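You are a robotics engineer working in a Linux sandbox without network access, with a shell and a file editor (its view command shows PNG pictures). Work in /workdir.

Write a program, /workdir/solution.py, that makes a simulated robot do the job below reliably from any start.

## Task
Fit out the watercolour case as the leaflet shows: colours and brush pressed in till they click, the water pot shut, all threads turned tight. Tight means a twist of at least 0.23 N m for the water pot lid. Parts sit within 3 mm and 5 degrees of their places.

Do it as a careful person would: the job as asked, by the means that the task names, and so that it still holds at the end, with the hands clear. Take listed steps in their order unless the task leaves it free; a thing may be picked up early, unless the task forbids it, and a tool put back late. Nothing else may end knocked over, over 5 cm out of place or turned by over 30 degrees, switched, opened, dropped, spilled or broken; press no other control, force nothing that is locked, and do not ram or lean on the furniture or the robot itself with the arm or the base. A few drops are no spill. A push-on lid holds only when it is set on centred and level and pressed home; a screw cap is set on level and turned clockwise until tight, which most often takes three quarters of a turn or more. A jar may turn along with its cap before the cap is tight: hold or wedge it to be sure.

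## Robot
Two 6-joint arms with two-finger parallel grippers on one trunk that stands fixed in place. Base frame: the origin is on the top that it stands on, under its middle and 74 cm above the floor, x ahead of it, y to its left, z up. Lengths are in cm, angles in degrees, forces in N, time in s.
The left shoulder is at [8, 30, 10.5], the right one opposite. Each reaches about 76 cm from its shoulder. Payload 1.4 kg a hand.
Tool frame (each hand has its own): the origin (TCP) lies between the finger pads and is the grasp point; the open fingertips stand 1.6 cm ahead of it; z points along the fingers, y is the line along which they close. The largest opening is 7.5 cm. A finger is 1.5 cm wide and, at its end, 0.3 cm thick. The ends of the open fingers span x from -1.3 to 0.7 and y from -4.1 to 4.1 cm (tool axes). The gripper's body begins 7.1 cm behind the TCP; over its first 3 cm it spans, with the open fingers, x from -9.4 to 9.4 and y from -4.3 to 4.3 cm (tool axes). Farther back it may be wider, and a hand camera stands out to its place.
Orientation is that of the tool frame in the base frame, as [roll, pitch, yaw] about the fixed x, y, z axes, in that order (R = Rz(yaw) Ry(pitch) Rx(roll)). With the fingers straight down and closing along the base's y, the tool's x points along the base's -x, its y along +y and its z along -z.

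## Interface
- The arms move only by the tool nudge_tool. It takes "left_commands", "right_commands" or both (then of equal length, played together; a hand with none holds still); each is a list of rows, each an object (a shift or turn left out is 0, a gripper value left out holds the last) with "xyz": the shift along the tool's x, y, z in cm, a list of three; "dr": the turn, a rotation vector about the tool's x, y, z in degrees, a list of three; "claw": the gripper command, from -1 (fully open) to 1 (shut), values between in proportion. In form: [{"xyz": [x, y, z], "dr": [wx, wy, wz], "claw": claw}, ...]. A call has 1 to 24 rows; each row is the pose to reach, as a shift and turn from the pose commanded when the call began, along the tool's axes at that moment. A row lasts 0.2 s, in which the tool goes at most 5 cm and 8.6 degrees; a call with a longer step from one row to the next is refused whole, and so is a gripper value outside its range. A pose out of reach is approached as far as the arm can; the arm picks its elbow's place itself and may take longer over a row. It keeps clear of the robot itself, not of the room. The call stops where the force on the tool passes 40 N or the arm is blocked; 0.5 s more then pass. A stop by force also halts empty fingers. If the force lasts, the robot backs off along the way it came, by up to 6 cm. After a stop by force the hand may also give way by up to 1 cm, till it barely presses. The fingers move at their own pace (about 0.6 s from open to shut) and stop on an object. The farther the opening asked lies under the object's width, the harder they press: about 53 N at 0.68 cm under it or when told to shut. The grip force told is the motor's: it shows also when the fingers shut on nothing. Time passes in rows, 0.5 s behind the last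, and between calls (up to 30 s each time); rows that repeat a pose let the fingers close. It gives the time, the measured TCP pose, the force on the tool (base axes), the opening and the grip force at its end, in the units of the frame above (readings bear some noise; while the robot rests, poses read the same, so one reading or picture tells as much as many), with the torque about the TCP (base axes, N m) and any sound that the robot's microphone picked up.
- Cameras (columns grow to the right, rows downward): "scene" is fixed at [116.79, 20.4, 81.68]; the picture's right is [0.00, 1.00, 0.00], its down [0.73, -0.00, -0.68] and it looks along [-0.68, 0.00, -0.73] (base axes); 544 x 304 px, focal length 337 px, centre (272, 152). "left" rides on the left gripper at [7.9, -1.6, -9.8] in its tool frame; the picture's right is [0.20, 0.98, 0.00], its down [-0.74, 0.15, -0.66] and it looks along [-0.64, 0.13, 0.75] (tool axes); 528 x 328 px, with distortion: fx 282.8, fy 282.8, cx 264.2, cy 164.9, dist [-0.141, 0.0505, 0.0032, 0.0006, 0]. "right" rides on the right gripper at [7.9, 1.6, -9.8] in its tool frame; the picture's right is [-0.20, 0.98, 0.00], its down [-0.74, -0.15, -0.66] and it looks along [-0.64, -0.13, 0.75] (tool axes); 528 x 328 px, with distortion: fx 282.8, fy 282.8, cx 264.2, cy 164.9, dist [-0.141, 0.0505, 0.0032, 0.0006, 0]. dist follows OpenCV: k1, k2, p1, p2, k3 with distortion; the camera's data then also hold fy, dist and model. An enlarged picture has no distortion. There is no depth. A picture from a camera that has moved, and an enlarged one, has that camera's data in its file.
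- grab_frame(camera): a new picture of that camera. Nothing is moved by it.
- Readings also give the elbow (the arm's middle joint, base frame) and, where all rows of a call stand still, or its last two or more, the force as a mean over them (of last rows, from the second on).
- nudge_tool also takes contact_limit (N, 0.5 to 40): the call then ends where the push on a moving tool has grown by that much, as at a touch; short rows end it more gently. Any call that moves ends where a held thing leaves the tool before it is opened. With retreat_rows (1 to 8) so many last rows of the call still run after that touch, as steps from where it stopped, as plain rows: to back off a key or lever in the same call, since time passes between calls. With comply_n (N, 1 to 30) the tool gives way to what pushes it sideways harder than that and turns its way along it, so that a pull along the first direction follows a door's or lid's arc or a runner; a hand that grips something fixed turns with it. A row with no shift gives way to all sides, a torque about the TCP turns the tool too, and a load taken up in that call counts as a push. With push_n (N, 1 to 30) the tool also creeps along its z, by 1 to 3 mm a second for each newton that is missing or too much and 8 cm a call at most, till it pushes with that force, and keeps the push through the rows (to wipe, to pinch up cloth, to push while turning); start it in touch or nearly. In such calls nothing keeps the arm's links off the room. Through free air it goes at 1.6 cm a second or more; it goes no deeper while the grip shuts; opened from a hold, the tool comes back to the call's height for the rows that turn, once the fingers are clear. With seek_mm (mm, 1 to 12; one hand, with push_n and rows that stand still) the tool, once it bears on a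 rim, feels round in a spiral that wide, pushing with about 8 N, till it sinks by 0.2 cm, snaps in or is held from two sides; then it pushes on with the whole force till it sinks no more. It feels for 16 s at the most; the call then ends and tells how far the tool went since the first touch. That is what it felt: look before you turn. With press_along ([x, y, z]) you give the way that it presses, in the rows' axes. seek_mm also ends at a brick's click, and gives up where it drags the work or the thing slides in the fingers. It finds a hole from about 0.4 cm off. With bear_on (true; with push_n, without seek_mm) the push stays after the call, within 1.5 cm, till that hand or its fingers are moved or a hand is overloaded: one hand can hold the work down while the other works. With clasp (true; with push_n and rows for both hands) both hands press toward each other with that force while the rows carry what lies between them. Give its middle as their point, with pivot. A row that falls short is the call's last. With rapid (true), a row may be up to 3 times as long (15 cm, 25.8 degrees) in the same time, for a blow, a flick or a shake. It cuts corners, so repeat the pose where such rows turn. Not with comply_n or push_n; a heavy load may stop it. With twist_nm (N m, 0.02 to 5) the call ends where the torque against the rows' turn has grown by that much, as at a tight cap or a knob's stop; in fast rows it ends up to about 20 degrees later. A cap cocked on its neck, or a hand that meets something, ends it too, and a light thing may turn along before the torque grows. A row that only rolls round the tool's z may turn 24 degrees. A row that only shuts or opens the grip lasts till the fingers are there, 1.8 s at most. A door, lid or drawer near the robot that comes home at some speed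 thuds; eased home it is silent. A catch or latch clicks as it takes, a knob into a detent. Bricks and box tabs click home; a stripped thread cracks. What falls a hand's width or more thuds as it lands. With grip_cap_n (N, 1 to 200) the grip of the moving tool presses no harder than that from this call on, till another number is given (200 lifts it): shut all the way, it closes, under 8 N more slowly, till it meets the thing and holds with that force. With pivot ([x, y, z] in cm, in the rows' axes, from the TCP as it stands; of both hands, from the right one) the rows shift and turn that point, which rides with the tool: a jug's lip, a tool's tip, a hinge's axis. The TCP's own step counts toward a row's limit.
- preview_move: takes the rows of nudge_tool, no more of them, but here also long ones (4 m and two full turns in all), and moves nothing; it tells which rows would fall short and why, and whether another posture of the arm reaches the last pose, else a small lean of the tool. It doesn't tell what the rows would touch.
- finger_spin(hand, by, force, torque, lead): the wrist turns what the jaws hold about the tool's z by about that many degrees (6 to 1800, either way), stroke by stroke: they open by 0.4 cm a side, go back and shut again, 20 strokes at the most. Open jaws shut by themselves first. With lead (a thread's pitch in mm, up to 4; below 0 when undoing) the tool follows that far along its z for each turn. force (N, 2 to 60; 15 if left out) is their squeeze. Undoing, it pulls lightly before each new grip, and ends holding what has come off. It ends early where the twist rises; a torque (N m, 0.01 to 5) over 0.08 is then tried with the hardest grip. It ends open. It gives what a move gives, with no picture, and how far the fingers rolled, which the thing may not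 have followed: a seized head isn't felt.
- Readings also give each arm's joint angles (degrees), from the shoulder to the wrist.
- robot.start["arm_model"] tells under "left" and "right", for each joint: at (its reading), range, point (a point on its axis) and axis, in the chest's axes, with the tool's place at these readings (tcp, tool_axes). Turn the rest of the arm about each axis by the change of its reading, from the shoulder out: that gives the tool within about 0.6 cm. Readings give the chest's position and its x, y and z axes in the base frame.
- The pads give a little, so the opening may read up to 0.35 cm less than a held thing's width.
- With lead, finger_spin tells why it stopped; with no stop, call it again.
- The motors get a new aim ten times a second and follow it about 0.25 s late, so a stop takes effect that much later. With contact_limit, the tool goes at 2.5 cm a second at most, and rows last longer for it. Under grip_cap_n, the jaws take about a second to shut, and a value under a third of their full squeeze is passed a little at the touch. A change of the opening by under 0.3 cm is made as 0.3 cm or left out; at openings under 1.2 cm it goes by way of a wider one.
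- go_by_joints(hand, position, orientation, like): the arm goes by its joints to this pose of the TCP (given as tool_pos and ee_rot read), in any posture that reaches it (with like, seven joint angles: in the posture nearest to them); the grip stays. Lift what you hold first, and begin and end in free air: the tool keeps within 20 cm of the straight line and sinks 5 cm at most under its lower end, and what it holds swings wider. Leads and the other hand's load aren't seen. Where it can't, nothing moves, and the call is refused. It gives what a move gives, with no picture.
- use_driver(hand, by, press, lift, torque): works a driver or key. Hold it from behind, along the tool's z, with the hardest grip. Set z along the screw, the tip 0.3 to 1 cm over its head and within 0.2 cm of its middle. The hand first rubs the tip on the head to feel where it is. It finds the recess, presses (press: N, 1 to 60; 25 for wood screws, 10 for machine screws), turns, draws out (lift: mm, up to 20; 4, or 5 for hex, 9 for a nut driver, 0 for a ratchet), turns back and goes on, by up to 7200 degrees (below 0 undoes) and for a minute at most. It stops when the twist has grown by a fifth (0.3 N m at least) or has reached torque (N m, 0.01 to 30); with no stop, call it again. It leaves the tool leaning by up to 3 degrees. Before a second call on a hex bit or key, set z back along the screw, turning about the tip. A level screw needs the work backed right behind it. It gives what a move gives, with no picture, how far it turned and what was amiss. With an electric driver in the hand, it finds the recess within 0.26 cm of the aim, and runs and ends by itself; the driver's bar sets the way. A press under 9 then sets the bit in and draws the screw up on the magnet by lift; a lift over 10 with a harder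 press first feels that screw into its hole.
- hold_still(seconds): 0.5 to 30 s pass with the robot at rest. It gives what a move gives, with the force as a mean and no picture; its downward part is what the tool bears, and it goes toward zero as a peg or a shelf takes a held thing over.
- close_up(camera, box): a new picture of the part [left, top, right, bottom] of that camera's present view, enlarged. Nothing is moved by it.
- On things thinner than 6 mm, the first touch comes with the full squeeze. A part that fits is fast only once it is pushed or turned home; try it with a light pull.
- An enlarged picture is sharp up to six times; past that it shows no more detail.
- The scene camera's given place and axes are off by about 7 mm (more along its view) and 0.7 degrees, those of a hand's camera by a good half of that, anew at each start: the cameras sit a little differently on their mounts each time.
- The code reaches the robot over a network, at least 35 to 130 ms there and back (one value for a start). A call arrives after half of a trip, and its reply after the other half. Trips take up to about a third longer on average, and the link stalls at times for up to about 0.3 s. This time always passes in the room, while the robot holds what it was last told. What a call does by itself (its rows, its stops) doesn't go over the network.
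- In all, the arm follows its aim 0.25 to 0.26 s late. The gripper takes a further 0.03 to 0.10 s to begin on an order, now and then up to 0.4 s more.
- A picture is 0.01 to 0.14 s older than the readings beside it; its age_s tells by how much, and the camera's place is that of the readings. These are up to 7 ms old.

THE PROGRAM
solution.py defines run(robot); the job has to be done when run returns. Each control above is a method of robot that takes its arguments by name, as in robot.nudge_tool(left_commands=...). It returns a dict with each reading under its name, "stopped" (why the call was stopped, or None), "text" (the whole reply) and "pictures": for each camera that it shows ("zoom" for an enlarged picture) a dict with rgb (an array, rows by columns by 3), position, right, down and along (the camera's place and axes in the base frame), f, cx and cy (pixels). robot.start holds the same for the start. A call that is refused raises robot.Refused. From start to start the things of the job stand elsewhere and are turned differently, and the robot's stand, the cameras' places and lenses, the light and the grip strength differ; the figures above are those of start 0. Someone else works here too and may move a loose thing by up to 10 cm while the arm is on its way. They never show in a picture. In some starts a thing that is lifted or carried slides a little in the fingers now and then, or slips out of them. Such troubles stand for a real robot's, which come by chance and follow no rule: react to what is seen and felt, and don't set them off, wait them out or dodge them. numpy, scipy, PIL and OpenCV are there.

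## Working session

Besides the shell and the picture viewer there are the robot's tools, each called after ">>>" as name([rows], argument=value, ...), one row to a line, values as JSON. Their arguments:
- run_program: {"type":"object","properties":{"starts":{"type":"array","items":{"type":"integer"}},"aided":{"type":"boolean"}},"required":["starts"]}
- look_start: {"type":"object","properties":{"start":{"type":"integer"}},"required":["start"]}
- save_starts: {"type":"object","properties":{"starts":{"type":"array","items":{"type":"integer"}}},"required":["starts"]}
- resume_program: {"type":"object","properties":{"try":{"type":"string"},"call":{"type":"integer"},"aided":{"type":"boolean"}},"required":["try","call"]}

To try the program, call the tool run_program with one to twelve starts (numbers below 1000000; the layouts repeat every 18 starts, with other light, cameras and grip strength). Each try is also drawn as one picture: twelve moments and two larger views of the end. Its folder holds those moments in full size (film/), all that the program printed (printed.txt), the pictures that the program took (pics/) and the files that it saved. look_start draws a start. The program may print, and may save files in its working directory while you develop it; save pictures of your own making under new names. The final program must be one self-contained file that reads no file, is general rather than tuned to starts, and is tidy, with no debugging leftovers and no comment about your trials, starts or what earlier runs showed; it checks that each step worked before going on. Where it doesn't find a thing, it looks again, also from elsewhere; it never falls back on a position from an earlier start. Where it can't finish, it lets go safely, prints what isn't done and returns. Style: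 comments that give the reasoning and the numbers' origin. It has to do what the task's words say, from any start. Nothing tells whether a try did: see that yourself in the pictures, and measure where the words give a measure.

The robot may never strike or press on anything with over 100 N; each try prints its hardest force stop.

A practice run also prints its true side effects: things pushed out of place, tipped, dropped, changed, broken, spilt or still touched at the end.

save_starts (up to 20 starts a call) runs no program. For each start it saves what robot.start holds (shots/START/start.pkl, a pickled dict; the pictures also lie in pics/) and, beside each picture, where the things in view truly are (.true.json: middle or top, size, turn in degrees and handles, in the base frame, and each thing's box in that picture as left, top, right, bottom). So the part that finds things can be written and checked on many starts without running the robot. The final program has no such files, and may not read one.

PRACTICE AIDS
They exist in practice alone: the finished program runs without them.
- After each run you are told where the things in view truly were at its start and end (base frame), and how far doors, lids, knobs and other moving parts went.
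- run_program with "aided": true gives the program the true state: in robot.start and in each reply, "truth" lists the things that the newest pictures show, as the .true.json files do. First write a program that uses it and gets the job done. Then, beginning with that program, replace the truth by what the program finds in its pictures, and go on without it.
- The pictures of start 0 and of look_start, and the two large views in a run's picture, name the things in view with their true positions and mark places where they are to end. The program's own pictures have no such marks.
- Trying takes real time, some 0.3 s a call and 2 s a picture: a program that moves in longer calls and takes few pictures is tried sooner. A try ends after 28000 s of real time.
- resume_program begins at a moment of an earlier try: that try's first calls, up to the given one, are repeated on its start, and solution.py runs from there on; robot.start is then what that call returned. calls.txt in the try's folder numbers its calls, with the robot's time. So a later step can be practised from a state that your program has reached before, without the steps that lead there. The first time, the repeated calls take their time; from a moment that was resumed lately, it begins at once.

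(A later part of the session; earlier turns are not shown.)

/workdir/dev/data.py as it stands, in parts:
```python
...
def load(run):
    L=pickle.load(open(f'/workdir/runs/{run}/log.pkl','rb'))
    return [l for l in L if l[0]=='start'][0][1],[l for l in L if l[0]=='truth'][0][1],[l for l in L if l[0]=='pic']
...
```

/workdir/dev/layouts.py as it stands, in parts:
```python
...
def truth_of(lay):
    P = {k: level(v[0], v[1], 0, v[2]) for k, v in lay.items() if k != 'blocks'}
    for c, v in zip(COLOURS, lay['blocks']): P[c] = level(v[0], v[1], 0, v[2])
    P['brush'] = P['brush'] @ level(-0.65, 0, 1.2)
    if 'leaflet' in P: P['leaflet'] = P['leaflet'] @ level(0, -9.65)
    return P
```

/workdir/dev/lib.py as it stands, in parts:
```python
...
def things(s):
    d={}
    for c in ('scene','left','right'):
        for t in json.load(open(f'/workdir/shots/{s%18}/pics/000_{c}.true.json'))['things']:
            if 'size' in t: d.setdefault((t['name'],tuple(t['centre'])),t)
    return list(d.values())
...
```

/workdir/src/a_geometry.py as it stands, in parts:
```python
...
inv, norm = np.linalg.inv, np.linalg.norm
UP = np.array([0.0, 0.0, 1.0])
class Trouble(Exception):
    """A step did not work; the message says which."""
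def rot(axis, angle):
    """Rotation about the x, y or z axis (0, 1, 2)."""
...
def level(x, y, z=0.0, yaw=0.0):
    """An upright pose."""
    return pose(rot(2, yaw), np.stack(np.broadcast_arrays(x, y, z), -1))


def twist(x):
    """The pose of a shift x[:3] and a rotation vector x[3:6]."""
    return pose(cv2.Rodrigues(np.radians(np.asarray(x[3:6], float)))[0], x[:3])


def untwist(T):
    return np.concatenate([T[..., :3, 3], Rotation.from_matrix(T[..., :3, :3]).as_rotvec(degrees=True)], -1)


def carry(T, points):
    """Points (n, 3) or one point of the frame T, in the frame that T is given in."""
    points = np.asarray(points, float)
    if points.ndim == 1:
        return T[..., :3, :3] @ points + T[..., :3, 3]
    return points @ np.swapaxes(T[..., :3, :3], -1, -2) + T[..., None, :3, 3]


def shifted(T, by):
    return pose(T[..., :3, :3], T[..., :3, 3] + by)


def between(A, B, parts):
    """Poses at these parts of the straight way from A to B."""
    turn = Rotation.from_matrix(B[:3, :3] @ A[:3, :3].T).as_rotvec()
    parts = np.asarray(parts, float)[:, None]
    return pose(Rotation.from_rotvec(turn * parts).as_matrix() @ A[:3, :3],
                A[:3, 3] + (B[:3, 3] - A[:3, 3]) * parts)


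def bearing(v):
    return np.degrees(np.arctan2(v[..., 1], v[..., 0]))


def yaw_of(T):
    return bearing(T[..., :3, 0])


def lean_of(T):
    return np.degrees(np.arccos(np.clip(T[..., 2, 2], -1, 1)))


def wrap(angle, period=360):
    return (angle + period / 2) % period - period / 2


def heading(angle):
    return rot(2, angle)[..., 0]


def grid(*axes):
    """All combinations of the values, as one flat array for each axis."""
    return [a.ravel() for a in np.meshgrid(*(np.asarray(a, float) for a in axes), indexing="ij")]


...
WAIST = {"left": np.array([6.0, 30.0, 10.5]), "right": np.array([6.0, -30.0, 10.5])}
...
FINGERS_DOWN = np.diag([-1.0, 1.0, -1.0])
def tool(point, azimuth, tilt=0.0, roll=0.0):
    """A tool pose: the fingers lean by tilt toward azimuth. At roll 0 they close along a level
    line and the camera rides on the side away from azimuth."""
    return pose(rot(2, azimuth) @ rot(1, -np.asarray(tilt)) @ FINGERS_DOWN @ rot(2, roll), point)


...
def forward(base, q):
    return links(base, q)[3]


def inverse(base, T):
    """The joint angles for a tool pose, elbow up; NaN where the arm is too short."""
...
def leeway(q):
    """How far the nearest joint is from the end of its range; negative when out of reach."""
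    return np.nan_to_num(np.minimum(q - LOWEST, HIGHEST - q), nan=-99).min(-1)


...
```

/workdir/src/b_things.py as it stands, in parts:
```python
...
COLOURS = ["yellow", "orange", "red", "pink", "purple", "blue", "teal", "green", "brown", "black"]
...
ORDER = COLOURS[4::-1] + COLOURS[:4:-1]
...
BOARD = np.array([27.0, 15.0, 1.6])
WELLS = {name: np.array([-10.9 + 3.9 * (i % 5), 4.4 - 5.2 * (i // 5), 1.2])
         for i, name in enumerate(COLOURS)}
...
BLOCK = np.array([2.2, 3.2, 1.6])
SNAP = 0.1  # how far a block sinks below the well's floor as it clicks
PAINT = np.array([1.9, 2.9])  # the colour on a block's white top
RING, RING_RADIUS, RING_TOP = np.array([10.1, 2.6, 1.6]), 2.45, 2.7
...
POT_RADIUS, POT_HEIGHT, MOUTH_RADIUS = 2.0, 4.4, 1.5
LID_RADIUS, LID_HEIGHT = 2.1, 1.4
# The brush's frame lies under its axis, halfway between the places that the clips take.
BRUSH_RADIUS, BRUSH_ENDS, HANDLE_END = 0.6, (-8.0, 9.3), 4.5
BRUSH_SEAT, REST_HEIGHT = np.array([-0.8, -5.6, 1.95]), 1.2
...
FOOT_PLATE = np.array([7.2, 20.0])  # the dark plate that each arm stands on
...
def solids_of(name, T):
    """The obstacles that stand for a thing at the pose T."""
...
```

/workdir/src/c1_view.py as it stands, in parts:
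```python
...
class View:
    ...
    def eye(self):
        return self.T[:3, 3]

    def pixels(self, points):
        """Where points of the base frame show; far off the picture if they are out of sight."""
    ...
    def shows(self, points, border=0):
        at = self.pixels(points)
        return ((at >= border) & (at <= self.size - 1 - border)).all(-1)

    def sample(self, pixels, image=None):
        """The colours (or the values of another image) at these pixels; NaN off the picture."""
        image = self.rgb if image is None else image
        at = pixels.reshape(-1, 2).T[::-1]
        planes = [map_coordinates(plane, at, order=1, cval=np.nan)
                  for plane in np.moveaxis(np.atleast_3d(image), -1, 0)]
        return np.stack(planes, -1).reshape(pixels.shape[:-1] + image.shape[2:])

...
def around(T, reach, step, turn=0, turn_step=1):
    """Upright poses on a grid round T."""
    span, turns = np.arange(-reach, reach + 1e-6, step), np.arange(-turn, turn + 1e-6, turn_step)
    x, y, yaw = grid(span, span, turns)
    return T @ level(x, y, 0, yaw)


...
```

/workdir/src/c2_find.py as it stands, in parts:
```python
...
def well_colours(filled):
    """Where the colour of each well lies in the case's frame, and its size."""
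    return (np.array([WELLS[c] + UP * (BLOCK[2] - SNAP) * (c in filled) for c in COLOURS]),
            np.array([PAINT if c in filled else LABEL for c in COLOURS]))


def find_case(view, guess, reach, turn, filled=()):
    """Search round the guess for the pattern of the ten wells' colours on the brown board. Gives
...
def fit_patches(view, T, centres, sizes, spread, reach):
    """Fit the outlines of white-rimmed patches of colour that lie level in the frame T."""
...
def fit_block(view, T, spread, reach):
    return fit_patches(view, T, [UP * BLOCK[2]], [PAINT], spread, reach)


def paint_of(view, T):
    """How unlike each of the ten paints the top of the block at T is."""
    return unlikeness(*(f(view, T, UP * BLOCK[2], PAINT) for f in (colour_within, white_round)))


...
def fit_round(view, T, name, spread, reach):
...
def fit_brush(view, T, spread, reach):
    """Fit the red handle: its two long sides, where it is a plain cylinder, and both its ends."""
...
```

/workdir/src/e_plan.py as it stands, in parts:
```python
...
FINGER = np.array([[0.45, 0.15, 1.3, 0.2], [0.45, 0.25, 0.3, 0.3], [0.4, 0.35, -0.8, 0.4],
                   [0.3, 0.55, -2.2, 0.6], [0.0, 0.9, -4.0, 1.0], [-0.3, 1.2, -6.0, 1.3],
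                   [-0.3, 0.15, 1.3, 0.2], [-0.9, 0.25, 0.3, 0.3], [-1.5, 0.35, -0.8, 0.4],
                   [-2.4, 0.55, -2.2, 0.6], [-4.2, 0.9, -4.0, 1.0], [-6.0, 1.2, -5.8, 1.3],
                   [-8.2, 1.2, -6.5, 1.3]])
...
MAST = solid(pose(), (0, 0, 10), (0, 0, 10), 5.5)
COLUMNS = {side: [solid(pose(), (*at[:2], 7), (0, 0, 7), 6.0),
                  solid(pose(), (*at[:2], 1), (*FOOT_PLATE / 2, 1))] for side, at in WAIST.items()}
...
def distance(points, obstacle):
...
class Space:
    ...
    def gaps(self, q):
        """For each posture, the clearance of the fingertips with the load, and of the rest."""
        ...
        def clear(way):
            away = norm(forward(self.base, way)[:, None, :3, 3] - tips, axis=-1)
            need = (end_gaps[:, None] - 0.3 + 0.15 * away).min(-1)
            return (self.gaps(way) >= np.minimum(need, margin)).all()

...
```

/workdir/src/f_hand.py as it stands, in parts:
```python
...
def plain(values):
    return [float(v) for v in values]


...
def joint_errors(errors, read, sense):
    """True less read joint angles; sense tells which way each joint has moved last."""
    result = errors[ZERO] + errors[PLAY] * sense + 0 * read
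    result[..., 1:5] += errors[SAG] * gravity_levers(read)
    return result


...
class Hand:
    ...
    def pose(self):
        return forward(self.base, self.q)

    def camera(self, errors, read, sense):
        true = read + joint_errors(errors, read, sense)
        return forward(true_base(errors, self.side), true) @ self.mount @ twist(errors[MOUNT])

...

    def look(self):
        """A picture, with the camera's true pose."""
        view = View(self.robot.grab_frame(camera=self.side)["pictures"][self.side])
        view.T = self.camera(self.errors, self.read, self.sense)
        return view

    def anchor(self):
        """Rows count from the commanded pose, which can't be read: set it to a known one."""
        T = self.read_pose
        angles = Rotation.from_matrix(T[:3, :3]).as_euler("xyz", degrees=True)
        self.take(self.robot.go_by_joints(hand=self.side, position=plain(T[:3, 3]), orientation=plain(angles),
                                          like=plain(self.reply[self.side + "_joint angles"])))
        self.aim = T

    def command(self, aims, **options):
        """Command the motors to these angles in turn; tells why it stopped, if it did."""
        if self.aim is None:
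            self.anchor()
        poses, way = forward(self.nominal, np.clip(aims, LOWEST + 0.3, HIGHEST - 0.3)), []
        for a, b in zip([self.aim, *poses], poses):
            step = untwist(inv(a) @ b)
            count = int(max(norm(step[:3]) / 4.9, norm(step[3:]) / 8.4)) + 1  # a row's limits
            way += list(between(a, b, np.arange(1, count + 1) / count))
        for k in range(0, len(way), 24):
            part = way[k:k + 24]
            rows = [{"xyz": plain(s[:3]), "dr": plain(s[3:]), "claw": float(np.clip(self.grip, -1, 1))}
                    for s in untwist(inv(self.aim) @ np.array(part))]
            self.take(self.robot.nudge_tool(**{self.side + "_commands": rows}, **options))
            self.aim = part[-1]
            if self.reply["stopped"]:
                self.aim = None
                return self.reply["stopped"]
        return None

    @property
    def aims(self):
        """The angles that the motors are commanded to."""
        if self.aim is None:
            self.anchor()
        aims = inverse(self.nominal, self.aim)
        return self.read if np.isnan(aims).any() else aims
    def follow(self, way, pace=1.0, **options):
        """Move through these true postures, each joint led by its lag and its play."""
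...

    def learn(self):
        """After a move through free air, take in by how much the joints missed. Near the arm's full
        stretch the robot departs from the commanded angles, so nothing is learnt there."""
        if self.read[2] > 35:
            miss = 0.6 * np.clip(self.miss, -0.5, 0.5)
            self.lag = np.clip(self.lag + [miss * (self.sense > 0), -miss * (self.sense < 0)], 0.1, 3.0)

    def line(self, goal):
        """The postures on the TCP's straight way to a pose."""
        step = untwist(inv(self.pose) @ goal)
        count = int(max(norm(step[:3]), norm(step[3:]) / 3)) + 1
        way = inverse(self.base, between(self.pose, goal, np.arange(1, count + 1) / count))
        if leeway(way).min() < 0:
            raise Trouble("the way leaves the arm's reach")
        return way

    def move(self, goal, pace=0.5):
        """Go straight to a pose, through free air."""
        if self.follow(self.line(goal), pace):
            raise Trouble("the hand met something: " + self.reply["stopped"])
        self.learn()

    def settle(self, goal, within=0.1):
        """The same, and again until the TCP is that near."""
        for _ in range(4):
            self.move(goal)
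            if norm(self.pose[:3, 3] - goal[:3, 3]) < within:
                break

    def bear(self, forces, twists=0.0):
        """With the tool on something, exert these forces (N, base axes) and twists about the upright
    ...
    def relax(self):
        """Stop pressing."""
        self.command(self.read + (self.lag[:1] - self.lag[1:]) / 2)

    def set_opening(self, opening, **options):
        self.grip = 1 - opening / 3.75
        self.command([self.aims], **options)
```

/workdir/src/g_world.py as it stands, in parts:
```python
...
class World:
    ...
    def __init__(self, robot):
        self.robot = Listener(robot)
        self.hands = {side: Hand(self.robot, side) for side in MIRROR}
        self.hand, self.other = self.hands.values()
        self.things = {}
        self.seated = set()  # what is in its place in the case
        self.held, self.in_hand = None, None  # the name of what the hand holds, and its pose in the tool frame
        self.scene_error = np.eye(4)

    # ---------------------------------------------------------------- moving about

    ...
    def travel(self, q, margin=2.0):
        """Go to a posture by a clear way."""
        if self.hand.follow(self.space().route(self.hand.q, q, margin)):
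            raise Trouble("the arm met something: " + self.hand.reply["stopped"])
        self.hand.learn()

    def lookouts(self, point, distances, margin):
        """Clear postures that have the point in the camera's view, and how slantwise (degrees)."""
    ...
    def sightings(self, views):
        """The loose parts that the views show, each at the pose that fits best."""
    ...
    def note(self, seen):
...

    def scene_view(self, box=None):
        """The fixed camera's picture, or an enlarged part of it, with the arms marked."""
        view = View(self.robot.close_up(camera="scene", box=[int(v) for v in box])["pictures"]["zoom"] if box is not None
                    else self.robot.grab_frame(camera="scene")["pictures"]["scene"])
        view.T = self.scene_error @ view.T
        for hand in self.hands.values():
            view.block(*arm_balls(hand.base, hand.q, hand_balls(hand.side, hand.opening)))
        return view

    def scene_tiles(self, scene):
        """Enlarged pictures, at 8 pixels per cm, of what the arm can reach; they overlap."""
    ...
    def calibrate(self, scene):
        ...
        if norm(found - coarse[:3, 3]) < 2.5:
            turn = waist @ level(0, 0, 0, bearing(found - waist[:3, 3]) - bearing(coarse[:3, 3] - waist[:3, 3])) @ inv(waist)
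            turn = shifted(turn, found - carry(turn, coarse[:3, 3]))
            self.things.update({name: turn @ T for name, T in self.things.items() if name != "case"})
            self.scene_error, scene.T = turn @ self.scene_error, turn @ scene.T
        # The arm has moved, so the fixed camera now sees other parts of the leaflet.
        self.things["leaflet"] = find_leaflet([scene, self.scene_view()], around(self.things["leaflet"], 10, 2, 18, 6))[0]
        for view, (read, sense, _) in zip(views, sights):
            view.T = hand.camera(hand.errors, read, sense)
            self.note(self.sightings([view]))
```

View /workdir/tmp/a.png

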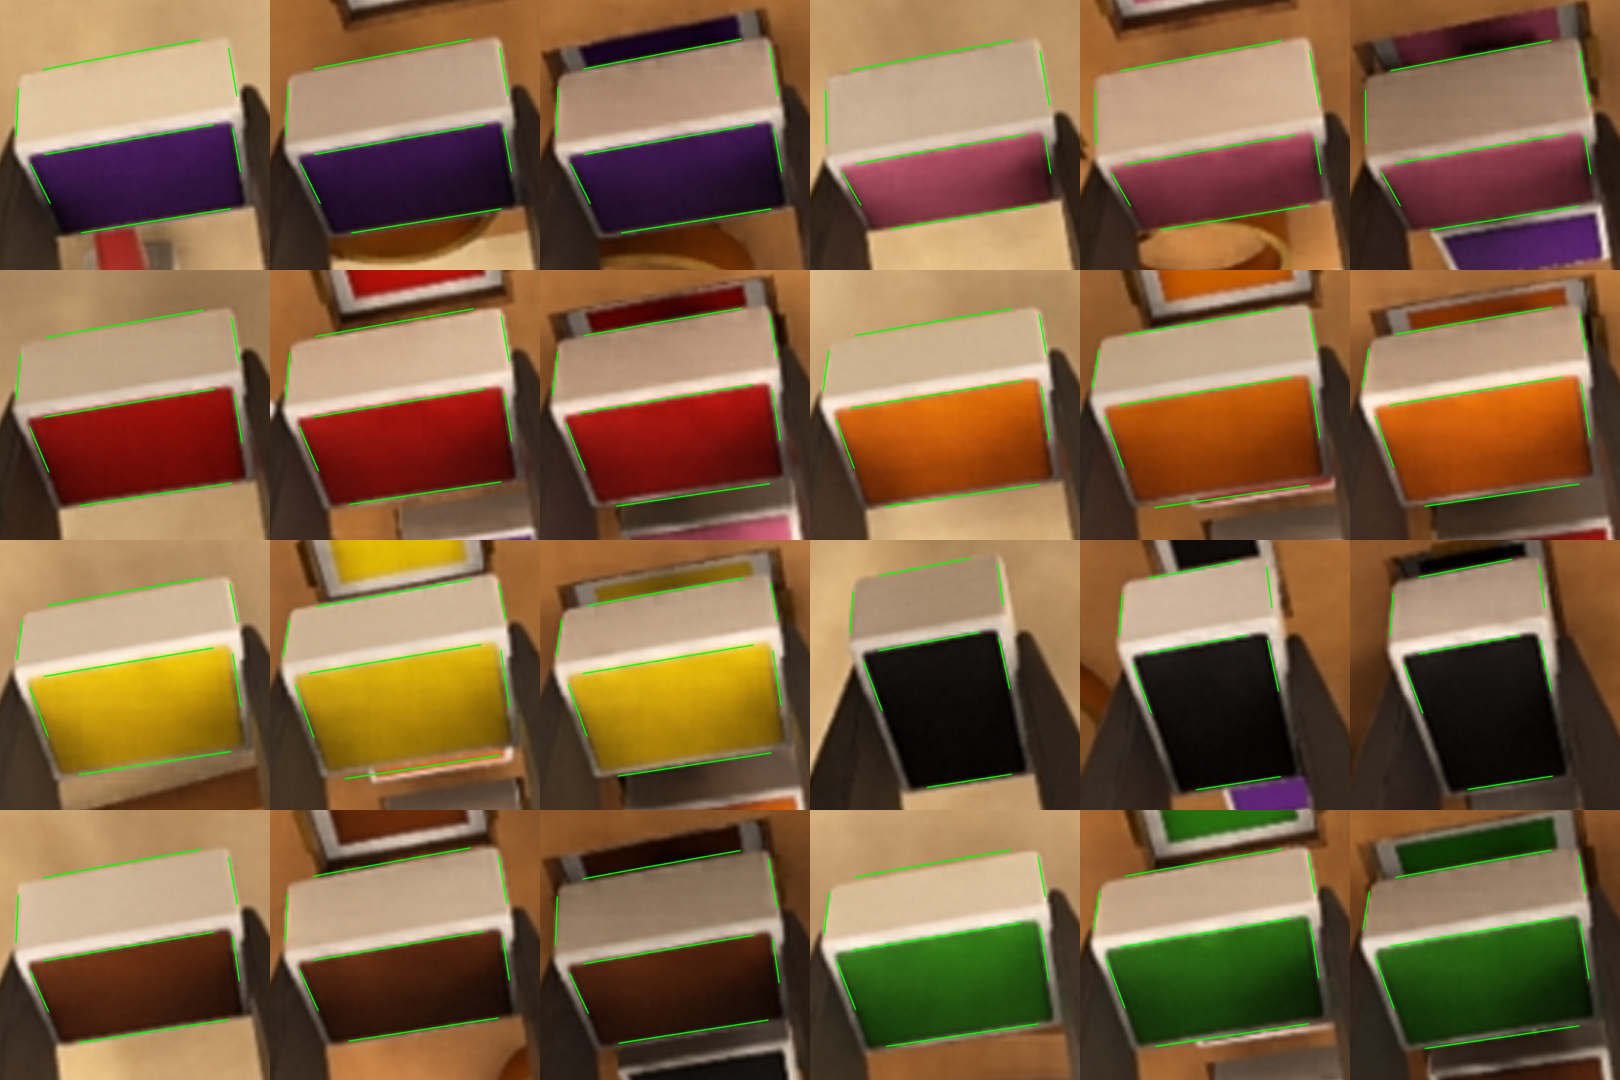

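```bash
cd /workdir; cat > src/c3_held.py <<'E'


def edges_of(name, eye):
    """The edges of a held thing that an eye (in its frame) can see, each as six points."""
    t = np.linspace(-1, 1, 6)[:, None]
    if name in COLOURS:
        # Front is the upright face toward the eye, which stays bright between the fingers. The
        # block's edges are rounded, so its outline lies a little inside its box.
        k = np.abs(eye[:2]).argmax()
        front, side = np.eye(3)[k] * np.sign(eye[k]), np.eye(3)[1 - k]
        depth, width, top = BLOCK[k] / 2, BLOCK[1 - k] / 2, UP * BLOCK[2]
        across, rim = t * side * (width - 0.4), (BLOCK[0] - PAINT[0]) / 2
        return np.array([top + front * (depth - rim) + across, top - front * (depth - 0.05) + across,
                         front * (depth - 0.05) + 0.05 * UP + across]
                        + [top + s * side * (width - rim) + front * (depth - 0.8 + 0.5 * t) for s in (1, -1)]
                        + [top / 2 * (1 + 0.6 * t) + s * side * (width - 0.02) + front * (depth - 0.02) for s in (1, -1)])
    # The lid, alone or on the pot: the near half of its lower rim and the far part of its upper one.
    foot = LID_SHUT if name == "pot" else 0.0
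    return np.array([LID_RADIUS * heading(bearing(eye) + angle + 14 * t[:, 0]) + UP * (foot + height)
                     for angle, height in ((0, 0), (30, 0), (-30, 0), (58, 0), (-58, 0), (165, LID_HEIGHT), (-165, LID_HEIGHT))])


def find_in_hand(view, tool_pose, name, in_hand):
    """Where a thing sits between the fingers, which let it slide and tip only in their own plane,
    and how strong its edges are there (over 0.4 when it is seen)."""
    # Steps of colour count relative to the brightness around, so that shade doesn't matter.
    light = cv2.GaussianBlur(view.rgb.mean(2), (0, 0), 4)[..., None] + 25
    slopes = np.concatenate(np.gradient(cv2.GaussianBlur(view.rgb, (0, 0), 0.6), axis=(1, 0)), axis=2) / light
    pads = pose(p=(0, 0, 1.0))
    points = carry(inv(pads) @ in_hand, edges_of(name, carry(inv(tool_pose @ in_hand), view.eye)).reshape(-1, 3))
    best = np.zeros(4)
    for steps, counts in (((0.1, 0.1, 0.1, 6), (10, 1, 8, 4)), ((0.04, 0.04, 0.05, 2), (3, 2, 3, 2)), ((0.02, 0.02, 0.02, 1), (2, 1, 2, 1))):
        slides = best + np.array(grid(*(step * np.arange(-n, n + 1) for step, n in zip(steps, counts)))).T
        moves = pads @ pose(rot(1, slides[:, 3]), slides[:, :3])
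        at = view.pixels(carry(tool_pose @ moves, points)).reshape(len(moves), -1, 6, 2)
        along = np.gradient(at, axis=2)
        along /= norm(along, axis=-1, keepdims=True) + 1e-9
        seen = np.nan_to_num(view.sample(at, slopes))
        across = seen[..., :3] * along[..., 1:] - seen[..., 3:] * along[..., :1]
        strength = np.sqrt(norm(across.mean(2), axis=-1)).mean(1)
        # It most likely sits where it was gripped; a slide has to show clearly.
        k = (strength - 0.02 * np.minimum(np.abs(slides) / [0.3, 0.2, 0.15, 2], 2).sum(1)).argmax()
        best = slides[k]
    return moves[k] @ inv(pads) @ in_hand, strength[k]
E
python3 - <<'E'
p='/workdir/src/b_things.py';s=open(p).read()
s=s.replace("LID_RADIUS, LID_HEIGHT = 2.1, 1.4\n","LID_RADIUS, LID_HEIGHT = 2.1, 1.4\nLID_SET, LID_SHUT = 3.6, 3.3  # the height of its lower rim when set on the pot, and when screwed down\n")
open(p,'w').write(s)

p='/workdir/src/f_hand.py';s=open(p).read()
old=s[s.index('    def learn(self):'):s.index('    def line(self')]
new='''    def learn(self):
        """After a move through free air, take in by how much the joints missed. Near its own body
        and at full stretch the robot departs from the command; that says nothing about friction,
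        and the commanded pose is then unknown."""
        if np.abs(self.miss).max() > 1.6:
            self.aim = None
        elif 35 < self.read[2] < 130:
            miss = 0.5 * np.clip(self.miss, -0.5, 0.5)
            self.lag = np.clip(self.lag + [miss * (self.sense > 0), -miss * (self.sense < 0)], 0.1, 2.5)

    def reaches(self, poses):
        """Whether the robot would let the tool go through these poses."""
        Q = inverse(self.base, poses)
        aims = forward(self.nominal, Q - joint_errors(self.errors, Q, 0))
        if self.aim is None:
            self.anchor()
        rows = [{"xyz": plain(s[:3]), "dr": plain(s[3:])} for s in untwist(inv(self.aim) @ aims)]
        return "every row is in reach" in self.robot.preview_move(**{self.side + "_commands": rows})["text"]

'''
s=s.replace(old,new)
s=s.replace('''        """The same, and again until the TCP is that near."""
        for _ in range(4):
            self.move(goal)
            if norm(self.pose[:3, 3] - goal[:3, 3]) < within:
                break
''','''        """The same, and again until the TCP is that near; tells how near it got."""
        for _ in range(4):
            self.move(goal)
            if norm(self.pose[:3, 3] - goal[:3, 3]) < within:
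                break
        return norm(self.pose[:3, 3] - goal[:3, 3])
''')
open(p,'w').write(s)

p='/workdir/src/g_world.py';s=open(p).read()
s=s.replace('''    def scene_view(self''','''    def look(self):
        """Take a picture with the hand, and note the parts in it."""
        view = self.hand.look()
        self.seen = self.sightings([view])
        self.note(self.seen)
        return view

    def look_at(self, point, distances=(20, 26, 32), avoid=()):
        """Look at a point from a handy posture, unlike those to avoid; None if there is none."""
        Q, slant = self.lookouts(point, distances, 2.5)
        cost = np.abs(slant - 20) + 0.15 * norm(Q - self.hand.q, axis=1)
        for q in avoid:
            cost += np.maximum(60 - norm(Q - q, axis=1), 0)
        if len(Q):
            self.travel(Q[cost.argmin()])
            return self.look()
        return None

    def search(self, name, near):
        """Look for a part: where it was last, with the fixed camera, then all round with the hand."""
        self.things.pop(name, None)
        self.look_at(near + UP, (28, 32))
        if name not in self.things:
            self.note({n: T for n, T in self.sightings(self.scene_tiles(self.scene_view())).items() if n not in self.things})
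        # The parts lie within 50 cm of the case, in front of the leaflet.
        spots = around(self.things["case"], 48, 8)[:, :3, 3] + UP
        away = norm(spots - WAIST[self.hand.side], axis=1)
        spots = spots[(away > 12) & (away < 78) & (spots[:, 0] > 3) & (norm(spots - self.things["case"][:3, 3], axis=1) < 50)
                      & (carry(inv(self.things["leaflet"]), spots)[:, 1] < 6)]
        while name not in self.things and len(spots):
            k = norm(spots - near, axis=1).argmin()
            view, spots = self.look_at(spots[k], (28, 34)), np.delete(spots, k, 0)
            if view:
                open_view = view.pixels(spots)[:, 1] < 0.55 * view.size[1]  # the fingers hide the lower part
                spots = spots[~(view.shows(spots, 45) & open_view & (norm(spots - view.eye, axis=1) < 42))]
        if name not in self.things:
            raise Trouble(f"the {name} is nowhere to be seen")

    def see_case(self, view):
        """Note the case's pose from a close view; tells whether that worked."""
        wells, sizes = well_colours(self.seated)
        case, score = find_case(view, self.things["case"], 1.2, 2.5, self.seated)
        anywhere, best = find_case(view, self.things["case"], 12, 30, self.seated)
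        moved = best > max(score + 1, 3)
        case = anywhere if moved else self.things["case"]
        shown = view.shows(carry(case, wells), 8)
        if shown.sum() < 2:
            return False
        fit = fit_patches(view, case, wells[shown], sizes[shown], (0.5, 0.5, 0.12, 0.3, 0.3, 2), 9 if moved else 7)
        if fit.share == 0 or fit.agree.sum() < 30:
            return False
        for name in self.things.keys() & self.seated:
            self.things[name] = fit.T @ inv(self.things["case"]) @ self.things[name]
        self.things["case"] = fit.T
        return True

    def scene_view(self''')
s=s.replace("        self.scene_error = np.eye(4)\n\n    # ---","        self.scene_error, self.seen, self.table = np.eye(4), {}, []\n\n    # ---")
s=s.replace('''            view.T = hand.camera(hand.errors, read, sense)
            self.note(self.sightings([view]))
''','''            view.T = hand.camera(hand.errors, read, sense)
            self.note(self.sightings([view]))
        # The table's edges are not known, but between the things that stand on it there is table.
        corners = np.array(grid([-0.5, 0.5], [-0.5, 0.5], [0])).T
        self.table = cv2.convexHull(np.concatenate(
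            [[T[:3, 3] for T in self.things.values()], carry(self.things["case"], corners * BOARD)]
            + [at + corners * [*FOOT_PLATE, 0] for at in WAIST.values()])[:, :2].astype(np.float32))
''')
open(p,'w').write(s)
E
cat > src/h_job.py <<'E'


# ======================================================================================
# Taking things and setting them down
# ======================================================================================

def grasp(azimuth, tilt, height):
    """Tool poses in a thing's frame: the pads on its middle, the fingertips this high over its foot."""
    T = tool(np.zeros(3), azimuth, tilt)
    lowest = (carry(T, FINGER[:, :3])[..., 2] - FINGER[:, 3]).min(-1)
    T[..., :3, 3] = -carry(T, [0, 0, 0.95])
    T[..., 2, 3] = height - lowest
    return T


def grasps_of(name):
    """The ways to grip a thing: tool poses in its frame, and its width between the fingers."""
    tilts = np.arange(-25, 56, 5)
    if name in COLOURS:
        # A block goes 0.5 cm into its well, and the fingertips have to stay clear of the board.
        azimuth, tilt = grid([0, 90, 180, 270], tilts)
        return grasp(azimuth, tilt, 0.9), np.where(azimuth % 180, BLOCK[0], BLOCK[1])
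    if name == "brush":
        azimuth, tilt = grid([0, 180], tilts)
        return grasp(azimuth, tilt, 0.0), 0 * tilt + 2 * BRUSH_RADIUS
    azimuth, tilt = grid(np.arange(0, 360, 15), tilts)
    if name == "lid":
        return grasp(azimuth, tilt, 0.45), 0 * tilt + 2 * LID_RADIUS
    return grasp(azimuth, tilt, 1.9), 0 * tilt + 2 * POT_RADIUS  # the ring takes its lowest 1.1 cm


def touches(point, azimuth, tilt, roll):
    """Tool poses in which the shut fingertips rest on a point."""
    T = tool(np.zeros(3), azimuth, tilt, roll)
    tips = carry(T, [[x, y, 1.45] for x in (-0.35, 0.55) for y in (-0.25, 0.25)])
    T[..., :3, 3] = point - np.concatenate([tips[..., :2].mean(-2), tips[..., 2:].min(-2)], -1)
    return T


def tilt_of(T):
    return lean_of(T @ pose(FINGERS_DOWN))


def upright(T):
    return level(*T[:3, 3], yaw_of(T))


class Handler(World):
    OPEN, RELEASE = 1.6, 0.7  # how much wider than a thing the fingers are to take it, and to let go
    RISE = 4.0  # the height over a grasp from which the camera sees the thing out of the fingers' shade

    def costs(self, poses, opening, without):
        """How awkward it is to bring the tool down to these poses; infinite where it can't be done."""
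        Q = inverse(self.hand.base, np.array([poses, shifted(poses, self.RISE * UP)]))
        room = np.minimum(leeway(Q), np.nan_to_num(Q[..., 2]) - 22).min(0)  # a straight elbow is unsteady
        fine, coarse = np.full((2, len(poses)), -1.0)
        space = self.space(opening, without, loaded=False)
        fine[room > 2], coarse[room > 2] = np.minimum(*(space.gaps(q[room > 2]) for q in Q))
        cost = (np.maximum(1 - room / 20, 0) ** 2 * 3 + np.maximum(1 - coarse / 3, 0) ** 2 * 4
                + np.maximum(1 - fine / 0.7, 0) * 2 + (tilt_of(poses) / 35) ** 2)
        refused = np.zeros(len(poses), bool)
        for T in self.refused:
            refused |= (norm(poses[:, :3, 3] - T[:3, 3], axis=1) < 1) & (norm(poses[:, :3, :3] - T[:3, :3], axis=(1, 2)) < 0.3)
        return np.where((fine > 0.1) & (coarse > 0.5) & ~refused, cost, np.inf)

    def plan(self, name, goals, steepest=90):
        """The best grasp with which a thing can be taken and also set down at one of the goals."""
        G, widths = grasps_of(name)
        cost = np.full(len(G), np.inf)
        for width in set(widths):
            ways = np.flatnonzero((widths == width) & (tilt_of(G) <= steepest))
            pick = self.costs(self.things[name] @ G[ways], width + self.OPEN, [name])
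            ways, pick = ways[np.argsort(pick)[:16]], np.sort(pick)[:16]
            if pick[0] < np.inf:
                place = self.costs((goals @ G[ways, None]).reshape(-1, 4, 4), width + self.RELEASE, [name])
                cost[ways] = pick + 1.5 * place.reshape(len(ways), -1).min(1)
        return (G[cost.argmin()], widths[cost.argmin()]) if cost.min() < np.inf else None

    def best_goal(self, goals, steepest=90):
        """The goal that the thing in the hand is set down at most easily, if any."""
        poses = goals @ inv(self.in_hand)
        cost = self.costs(poses, self.hand.opening + self.RELEASE, [self.held]) + np.where(tilt_of(poses) > steepest + 4, np.inf, 0)
        cost += 0.02 * norm(poses[:, :3, 3] - self.hand.pose[:3, 3], axis=1)
        return cost.argmin() if cost.min() < np.inf else None

    def free_spots(self, name, radius=4.5):
        """Poses on the bare table, with that much room, where the hand can reach straight down."""
        waist = WAIST[self.hand.side] * [1, 1, 0]
        out, angle = grid(np.arange(22, 41, 3), np.arange(-110, 111, 6))
        spots = waist + out[:, None] * heading(angle)
        spots = spots[[cv2.pointPolygonTest(self.table, plain(p[:2]), True) > 2.5 for p in spots]]
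        reach = 9.5 if name == "brush" else 0
        obstacles = self.space(without=[name]).obstacles + [MAST] + sum(COLUMNS.values(), [])
        room = np.min([distance(spots + 0.5 * UP, o) for o in obstacles], axis=0) - reach
        ease = np.minimum(room, radius + 2) - 0.1 * np.abs(norm(spots - waist, axis=1) - 31)
        chosen = []
        for k in np.argsort(-ease):
            if room[k] > min(radius, room.max() - 1) and all(norm(spots[k] - p) > 5 for p in chosen):
                chosen.append(spots[k])
        return np.array([level(x, y, 0, yaw) for x, y, _ in chosen[:8] for yaw in range(0, 360, 30)])

    def hover(self, T):
        """Go to the place above a pose; tells whether the robot will let the tool down from there."""
        self.travel(inverse(self.hand.base, shifted(T, self.RISE * UP)))
        if self.hand.reaches(np.array([shifted(T, self.RISE * UP), T])):
            return True
        self.refused.append(T)
        return False

    def refind(self, name):
        """Find a thing precisely, in a new picture; tells whether it is where it was thought to be."""
        before = self.things[name]
        view = self.look()
        if name not in self.seen:
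            spread = (1, 1, 0.1, 0.3, 0.3, 6)
            fit = (fit_block(view, before, spread, 10) if name in COLOURS else fit_brush(view, before, spread, 10)
                   if name == "brush" else fit_round(view, before, name, spread, 10))
            if fit.share < 0.6 or name in COLOURS and COLOURS[paint_of(view, fit.T).argmin()] != name:
                self.search(name, before[:3, 3])
                return False
            self.things[name] = level(*fit.T[:2, 3], before[2, 3], yaw_of(fit.T))
        # Of the poses that look alike, keep the one that the grasp was planned for.
        after = self.things[name]
        turn = yaw_of(after) - yaw_of(before)
        turn = wrap(turn, 180) if name in COLOURS else wrap(turn) if name == "brush" else 0
        self.things[name] = level(*after[:3, 3], yaw_of(before) + turn)
        return norm(after[:3, 3] - before[:3, 3]) < 1.2 and abs(turn) < 8

    def pick(self, name, G, width):
        hand = self.hand
        hand.grip = 1 - (width + self.OPEN) / 3.75
        if not self.hover(self.things[name] @ G) or not self.refind(name):
            return
        T = self.things[name] @ G
        if self.costs(T[None], width + self.OPEN, [name])[0] == np.inf:
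            return
        top = solids_of(name, self.things[name])[0][1][2] * 2
        if hand.settle(shifted(T, min(top, 3.0) * UP), 0.2) > 0.5 or hand.settle(T, 0.18) > 0.5:
            self.refused.append(T)
            raise Trouble(f"the fingers don't get round the {name}")
        hand.set_opening(0)
        if not -0.45 < hand.opening - width < 0.25:
            hand.set_opening(width + self.OPEN)
            raise Trouble(f"the grip missed the {name}")
        # The closing fingers have squared it and drawn it to their middle.
        off = untwist(inv(G) @ inv(self.things.pop(name)) @ hand.pose)
        self.held, self.in_hand = name, inv(G @ twist(off * [1, 0, 1, 0, 1, 0]))
        hand.move(shifted(hand.pose, self.RISE * UP))

    def let_go(self):
        name, hand = self.held, self.hand
        self.things[name], self.held = hand.pose @ self.in_hand, None
        hand.set_opening(hand.opening + 0.15 + self.RELEASE)
        hand.move(shifted(hand.pose, self.RISE * UP))

    def see_load(self, view):
        """Things slide in the fingers at times."""
        if self.held != "brush":
            in_hand, strength = find_in_hand(view, self.hand.pose, self.held, self.in_hand)
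            if strength > 0.35:
                self.in_hand = in_hand

    def set_down(self, spots):
        """Set the thing in the hand on the table, at one of these poses."""
        name, hand = self.held, self.hand
        for _ in range(4):
            k = self.best_goal(spots)
            if k is not None and self.hover(spots[k] @ inv(self.in_hand)):
                self.see_load(self.look())
                if self.best_goal(spots[k:k + 1]) is not None:
                    hand.settle(shifted(spots[k] @ inv(self.in_hand), 0.8 * UP), 0.3)
                    hand.follow(hand.line(shifted(spots[k] @ inv(self.in_hand), -0.15 * UP)), 0.15)
                    self.let_go()
                    self.things[name] = level(*self.things[name][:2, 3], 0, yaw_of(self.things[name]))
                    return
        raise Trouble(f"no place to set the {name} down")

    def drag(self, name):
        """Draw a thing that can't be gripped to a better place, with the fingertips on its top."""
        hand, at = self.hand, self.things[name][:3, 3]
        top, out = UP * solids_of(name, self.things[name])[0][1][2] * 2, bearing(at - WAIST[hand.side])
        turn, tilt, roll = grid(np.arange(-180, 180, 15), np.arange(0, 76, 5), np.arange(-90, 91, 30))
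        T = touches(at + top, out + turn, tilt, roll)
        cost = self.costs(T, 0, [name])
        # Its way has to be bare, and to end nearer to where the arm works best, 35 cm out.
        length, angle = grid([4, 8, 12, 16], out + np.arange(0, 360, 15))
        shifts = length[:, None] * heading(angle)
        obstacles = self.space(without=[name]).obstacles + [MAST] + sum(COLUMNS.values(), [])
        ways = at + 0.5 * UP + shifts[:, None] * np.linspace(0.25, 1, 8)[:, None]
        room = np.min([distance(ways, o) for o in obstacles], axis=0)
        gain = np.abs(norm((at + shifts - WAIST[hand.side])[:, :2], axis=1) - 35) - 2 * np.minimum(room[:, -1], 4)
        fair = (room.min(1) > 2.4) & [cv2.pointPolygonTest(self.table, plain((at + s)[:2]), True) > 0 for s in shifts]
        for shift in shifts[fair][np.argsort(gain[fair])]:
            total = cost.copy()
            for part in (0.5, 1):
                total[total < np.inf] += self.costs(shifted(T[total < np.inf], part * shift), 0, [name])
            if total.min() < np.inf:
                break
        else:
            raise Trouble(f"the {name} is out of reach")
        hand.grip = 1
        start = T[total.argmin()]
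        if self.hover(start) and self.refind(name):
            start = shifted(start, self.things[name][:3, 3] - at)
            hand.settle(shifted(start, 0.8 * UP), 0.2)
            hand.follow(hand.line(shifted(start, -0.8 * UP)), 0.15)  # the arm gives way by 1 cm to 4 N
            hand.follow(inverse(hand.base, between(shifted(start, -0.8 * UP), shifted(start, shift - 0.8 * UP), np.linspace(0.05, 1, 20))), 0.2)
            self.things[name] = shifted(self.things[name], (hand.pose[:3, 3] - start[:3, 3]) * [1, 1, 0])
            hand.move(shifted(hand.pose, self.RISE * UP))

    def fetch(self, name, goals, steepest=90):
        """Get a thing into the hand such that it can be set at one of the poses that goals() gives,
        by way of the table if need be; gives that goal's number."""
        for _ in range(10):
            if self.held:
                k = self.best_goal(goals(), steepest) if self.held == name else None
                if k is not None:
                    return k
                self.set_down(self.free_spots(self.held))
            if name not in self.things:
                self.search(name, self.things["case"][:3, 3])
            plan = self.plan(name, goals(), steepest) or self.plan(name, self.free_spots(name))
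            if plan:
                self.pick(name, *plan)
            else:
                self.drag(name)
        raise Trouble(f"the {name} can't be taken")
E
sed -i 's/        self.scene_error, self.seen, self.table = np.eye(4), {}, \[\]/        self.scene_error, self.seen, self.table, self.refused = np.eye(4), {}, None, []/' src/g_world.py
cat > src/i_job.py <<'E'


# ======================================================================================
# The job
# ======================================================================================

class Job(Handler):
    def clicked(self):
        return any("snap" in sound or "click" in sound for sound in self.robot.heard)

    def press(self, forces):
        """Press down ever harder, till the click."""
        for force in forces:
            if self.clicked() or self.hand.bear([-force * UP] * 2):
                break
        self.hand.relax()

    def lay_in(self, name, seats, depth):
        """Fetch a part and lower it into one of its seats (poses in the case's frame), which begin
        that much higher. It ends with the part there, still held."""
        hand = self.hand
        seat = seats[self.fetch(name, lambda: self.things["case"] @ seats)]

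        def target(rise):
            return shifted(self.things["case"] @ seat @ inv(self.in_hand), rise * UP)

        for _ in range(3):
            aimed = target(0)
            if not self.hover(aimed):
                raise Trouble(f"the hand can't bring the {name} to its place")
            view = self.look()
            self.see_load(view)
            if not self.see_case(view):
                self.find_case_again()
            elif norm(target(0)[:3, 3] - aimed[:3, 3]) < 1:
                break
        else:
            raise Trouble("the case is not found")
        hand.settle(target(depth + 1.6), 0.2)
        for _ in range(3):
            hand.settle(target(depth + 0.4), 0.07)
            view = hand.look()
            self.see_load(view)
            self.see_case(view)
            if norm((target(0) - hand.pose)[:2, 3]) < 0.1:
                break
        self.robot.heard.clear()
        hand.follow(hand.line(target(0)), 0.2)
        # A light push to each side in turn lets it slide off the lead-in.
        sides = 1.5 * heading(yaw_of(self.things["case"]) + np.repeat([0, 180, 90, 270], 2))
        if hand.pose[2, 3] - target(0)[2, 3] < depth + 0.15:
            hand.bear(np.r_[sides, [[0, 0, 0]]] - 3 * UP)
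        if hand.pose[2, 3] - target(0)[2, 3] > 0.6 * depth:
            hand.relax()
            raise Trouble(f"the {name} doesn't go into its place")
        return seat

    def press_on_top(self, name, point):
        """Press a part that lies in its place with the shut fingertips."""
        hand = self.hand
        T = touches(point, *grid(np.arange(0, 360, 15), np.arange(0, 41, 5), [0]))
        cost = self.costs(T, 0, [name])
        hand.grip = 1
        if cost.min() == np.inf or not self.hover(T[cost.argmin()]):
            raise Trouble(f"the fingertips don't reach the {name}")
        hand.settle(shifted(T[cost.argmin()], 0.6 * UP), 0.15)
        hand.follow(hand.line(shifted(T[cost.argmin()], -0.2 * UP)), 0.15)
        self.press((5, 14, 19, 24, 30))
        hand.move(shifted(hand.pose, self.RISE * UP))

    def fit_colour(self, name):
        seat = self.lay_in(name, level(*WELLS[name], np.array([0, 180])), 0.4)
        self.press((13, 18, 23))
        self.let_go()
        if not self.clicked():
            self.press_on_top(name, carry(self.things["case"] @ seat, UP * BLOCK[2]))
        if not self.clicked():
            raise Trouble(f"the {name} doesn't click")
        self.things[name] = self.things["case"] @ shifted(seat, -SNAP * UP)
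        self.seated.add(name)
E
cat > tmp/t23.py <<'E'
from dev.lib import *
class Rb: pass
def world(s):
    st=pickle.load(open(f'shots/{s}/start.pkl','rb'));rb=Rb();rb.start=st;w=Job(rb);P=truth_of(LAYOUTS[s%18])
    P['rest']=P['brush']@level(0,0,-1.2);w.things=P
    w.hand,w.other=sorted(w.hands.values(),key=lambda h:norm(P['case'][:3,3]-WAIST[h.side]))
    corners = np.array(grid([-0.5, 0.5], [-0.5, 0.5], [0])).T
    w.table = cv2.convexHull(np.concatenate([[T[:3, 3] for T in P.values()], carry(P["case"], corners * BOARD)]+ [at + corners * [*FOOT_PLATE, 0] for at in WAIST.values()])[:, :2].astype(np.float32))
    return w
class Stop(Exception): pass
if __name__=='__main__':
  for s in range(18):
    w=world(s);o=[];t0=time.time();C=w.things['case']
    def hv(T): raise Stop('%d'%tilt_of(T))
    w.hover=hv
    for n in ORDER+['brush','lid','pot']:
        seats=C@(level(*WELLS[n],np.array([0,180])) if n in COLOURS else level(*BRUSH_SEAT)[None] if n=='brush' else level(*RING,np.arange(0,360,30)))
        r=norm((w.things[n][:3,3]-WAIST[w.hand.side])[:2])
        p=w.plan(n,seats) if n!='lid' else None
        if p: o.append('%d'%tilt_of(p[0]))
        else:
            p=w.plan(n,w.free_spots(n))
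            if p: o.append('%s:S%d'%(n,tilt_of(p[0])))
            else:
                try: w.drag(n)
                except Stop as e: o.append('%s(%d):D%s'%(n,r,e))
                except Trouble as e: o.append('%s(%d):FAIL'%(n,r))
        if n!='lid': w.things[n]=seats[0]
        else: del w.things[n]
    print(s,*o,'%.0fs'%(time.time()-t0))
E
./py tmp/t23.py
```

```text
0 10 pink(64):D35 4 4 14 14 40 4 4 blue(75):D65 10 lid:S40 25 0s
1 14 25 4 4 4 black(9):D10 4 0 0 29 14 lid:S45 40 1s
2 10 pink(67):D50 4 4 4 10 35 4 14 blue(71):FAIL 10 lid(65):D45 40 0s
3 10 29 4 4 4 10 4 4 0 blue(70):D50 14 lid:S45 29 0s
4 10 19 4 4 4 10 10 0 4 blue(68):D45 4 lid:S45 35 0s
5 10 pink(66):D40 4 4 14 14 35 10 10 blue(70):D50 14 lid:S35 29 0s
6 4 0 0 19 0 black(32):D14 0 0 4 0 4 lid:S0 0 1s
7 0 14 14 29 yellow(26):D19 14 0 4 0 0 4 lid:S0 0 1s
8 10 pink(64):D35 4 4 4 14 40 4 4 blue(67):D40 10 lid:S40 29 0s
9 25 pink(64):FAIL 4 10 10 25 brown(54):D45 10 4 blue(73):FAIL 29 lid(60):FAIL pot(53):FAIL 1s
10 14 4 4 25 0 10 0 4 0 0 0 lid:S0 0 0s
11 10 29 10 4 4 10 25 0 0 50 19 lid(66):D40 35 0s
12 10 pink(67):D40 4 4 0 14 brown(65):D40 10 10 blue(76):D70 25 lid(66):D40 29 0s
13 10 19 4 4 4 10 4 0 0 50 25 lid:S45 35 0s
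14 19 25 10 10 4 14 14 4 4 blue(71):D50 14 lid:S35 50 0s
15 10 pink(65):D40 4 0 4 14 brown(58):D35 4 0 blue(68):FAIL 19 lid(63):FAIL 45 0s
16 10 19 4 4 4 4 4 0 0 45 25 lid(65):D40 29 0s
17 10 14 4 4 4 10 4 10 0 blue(71):D50 19 lid:S40 29 0s
```

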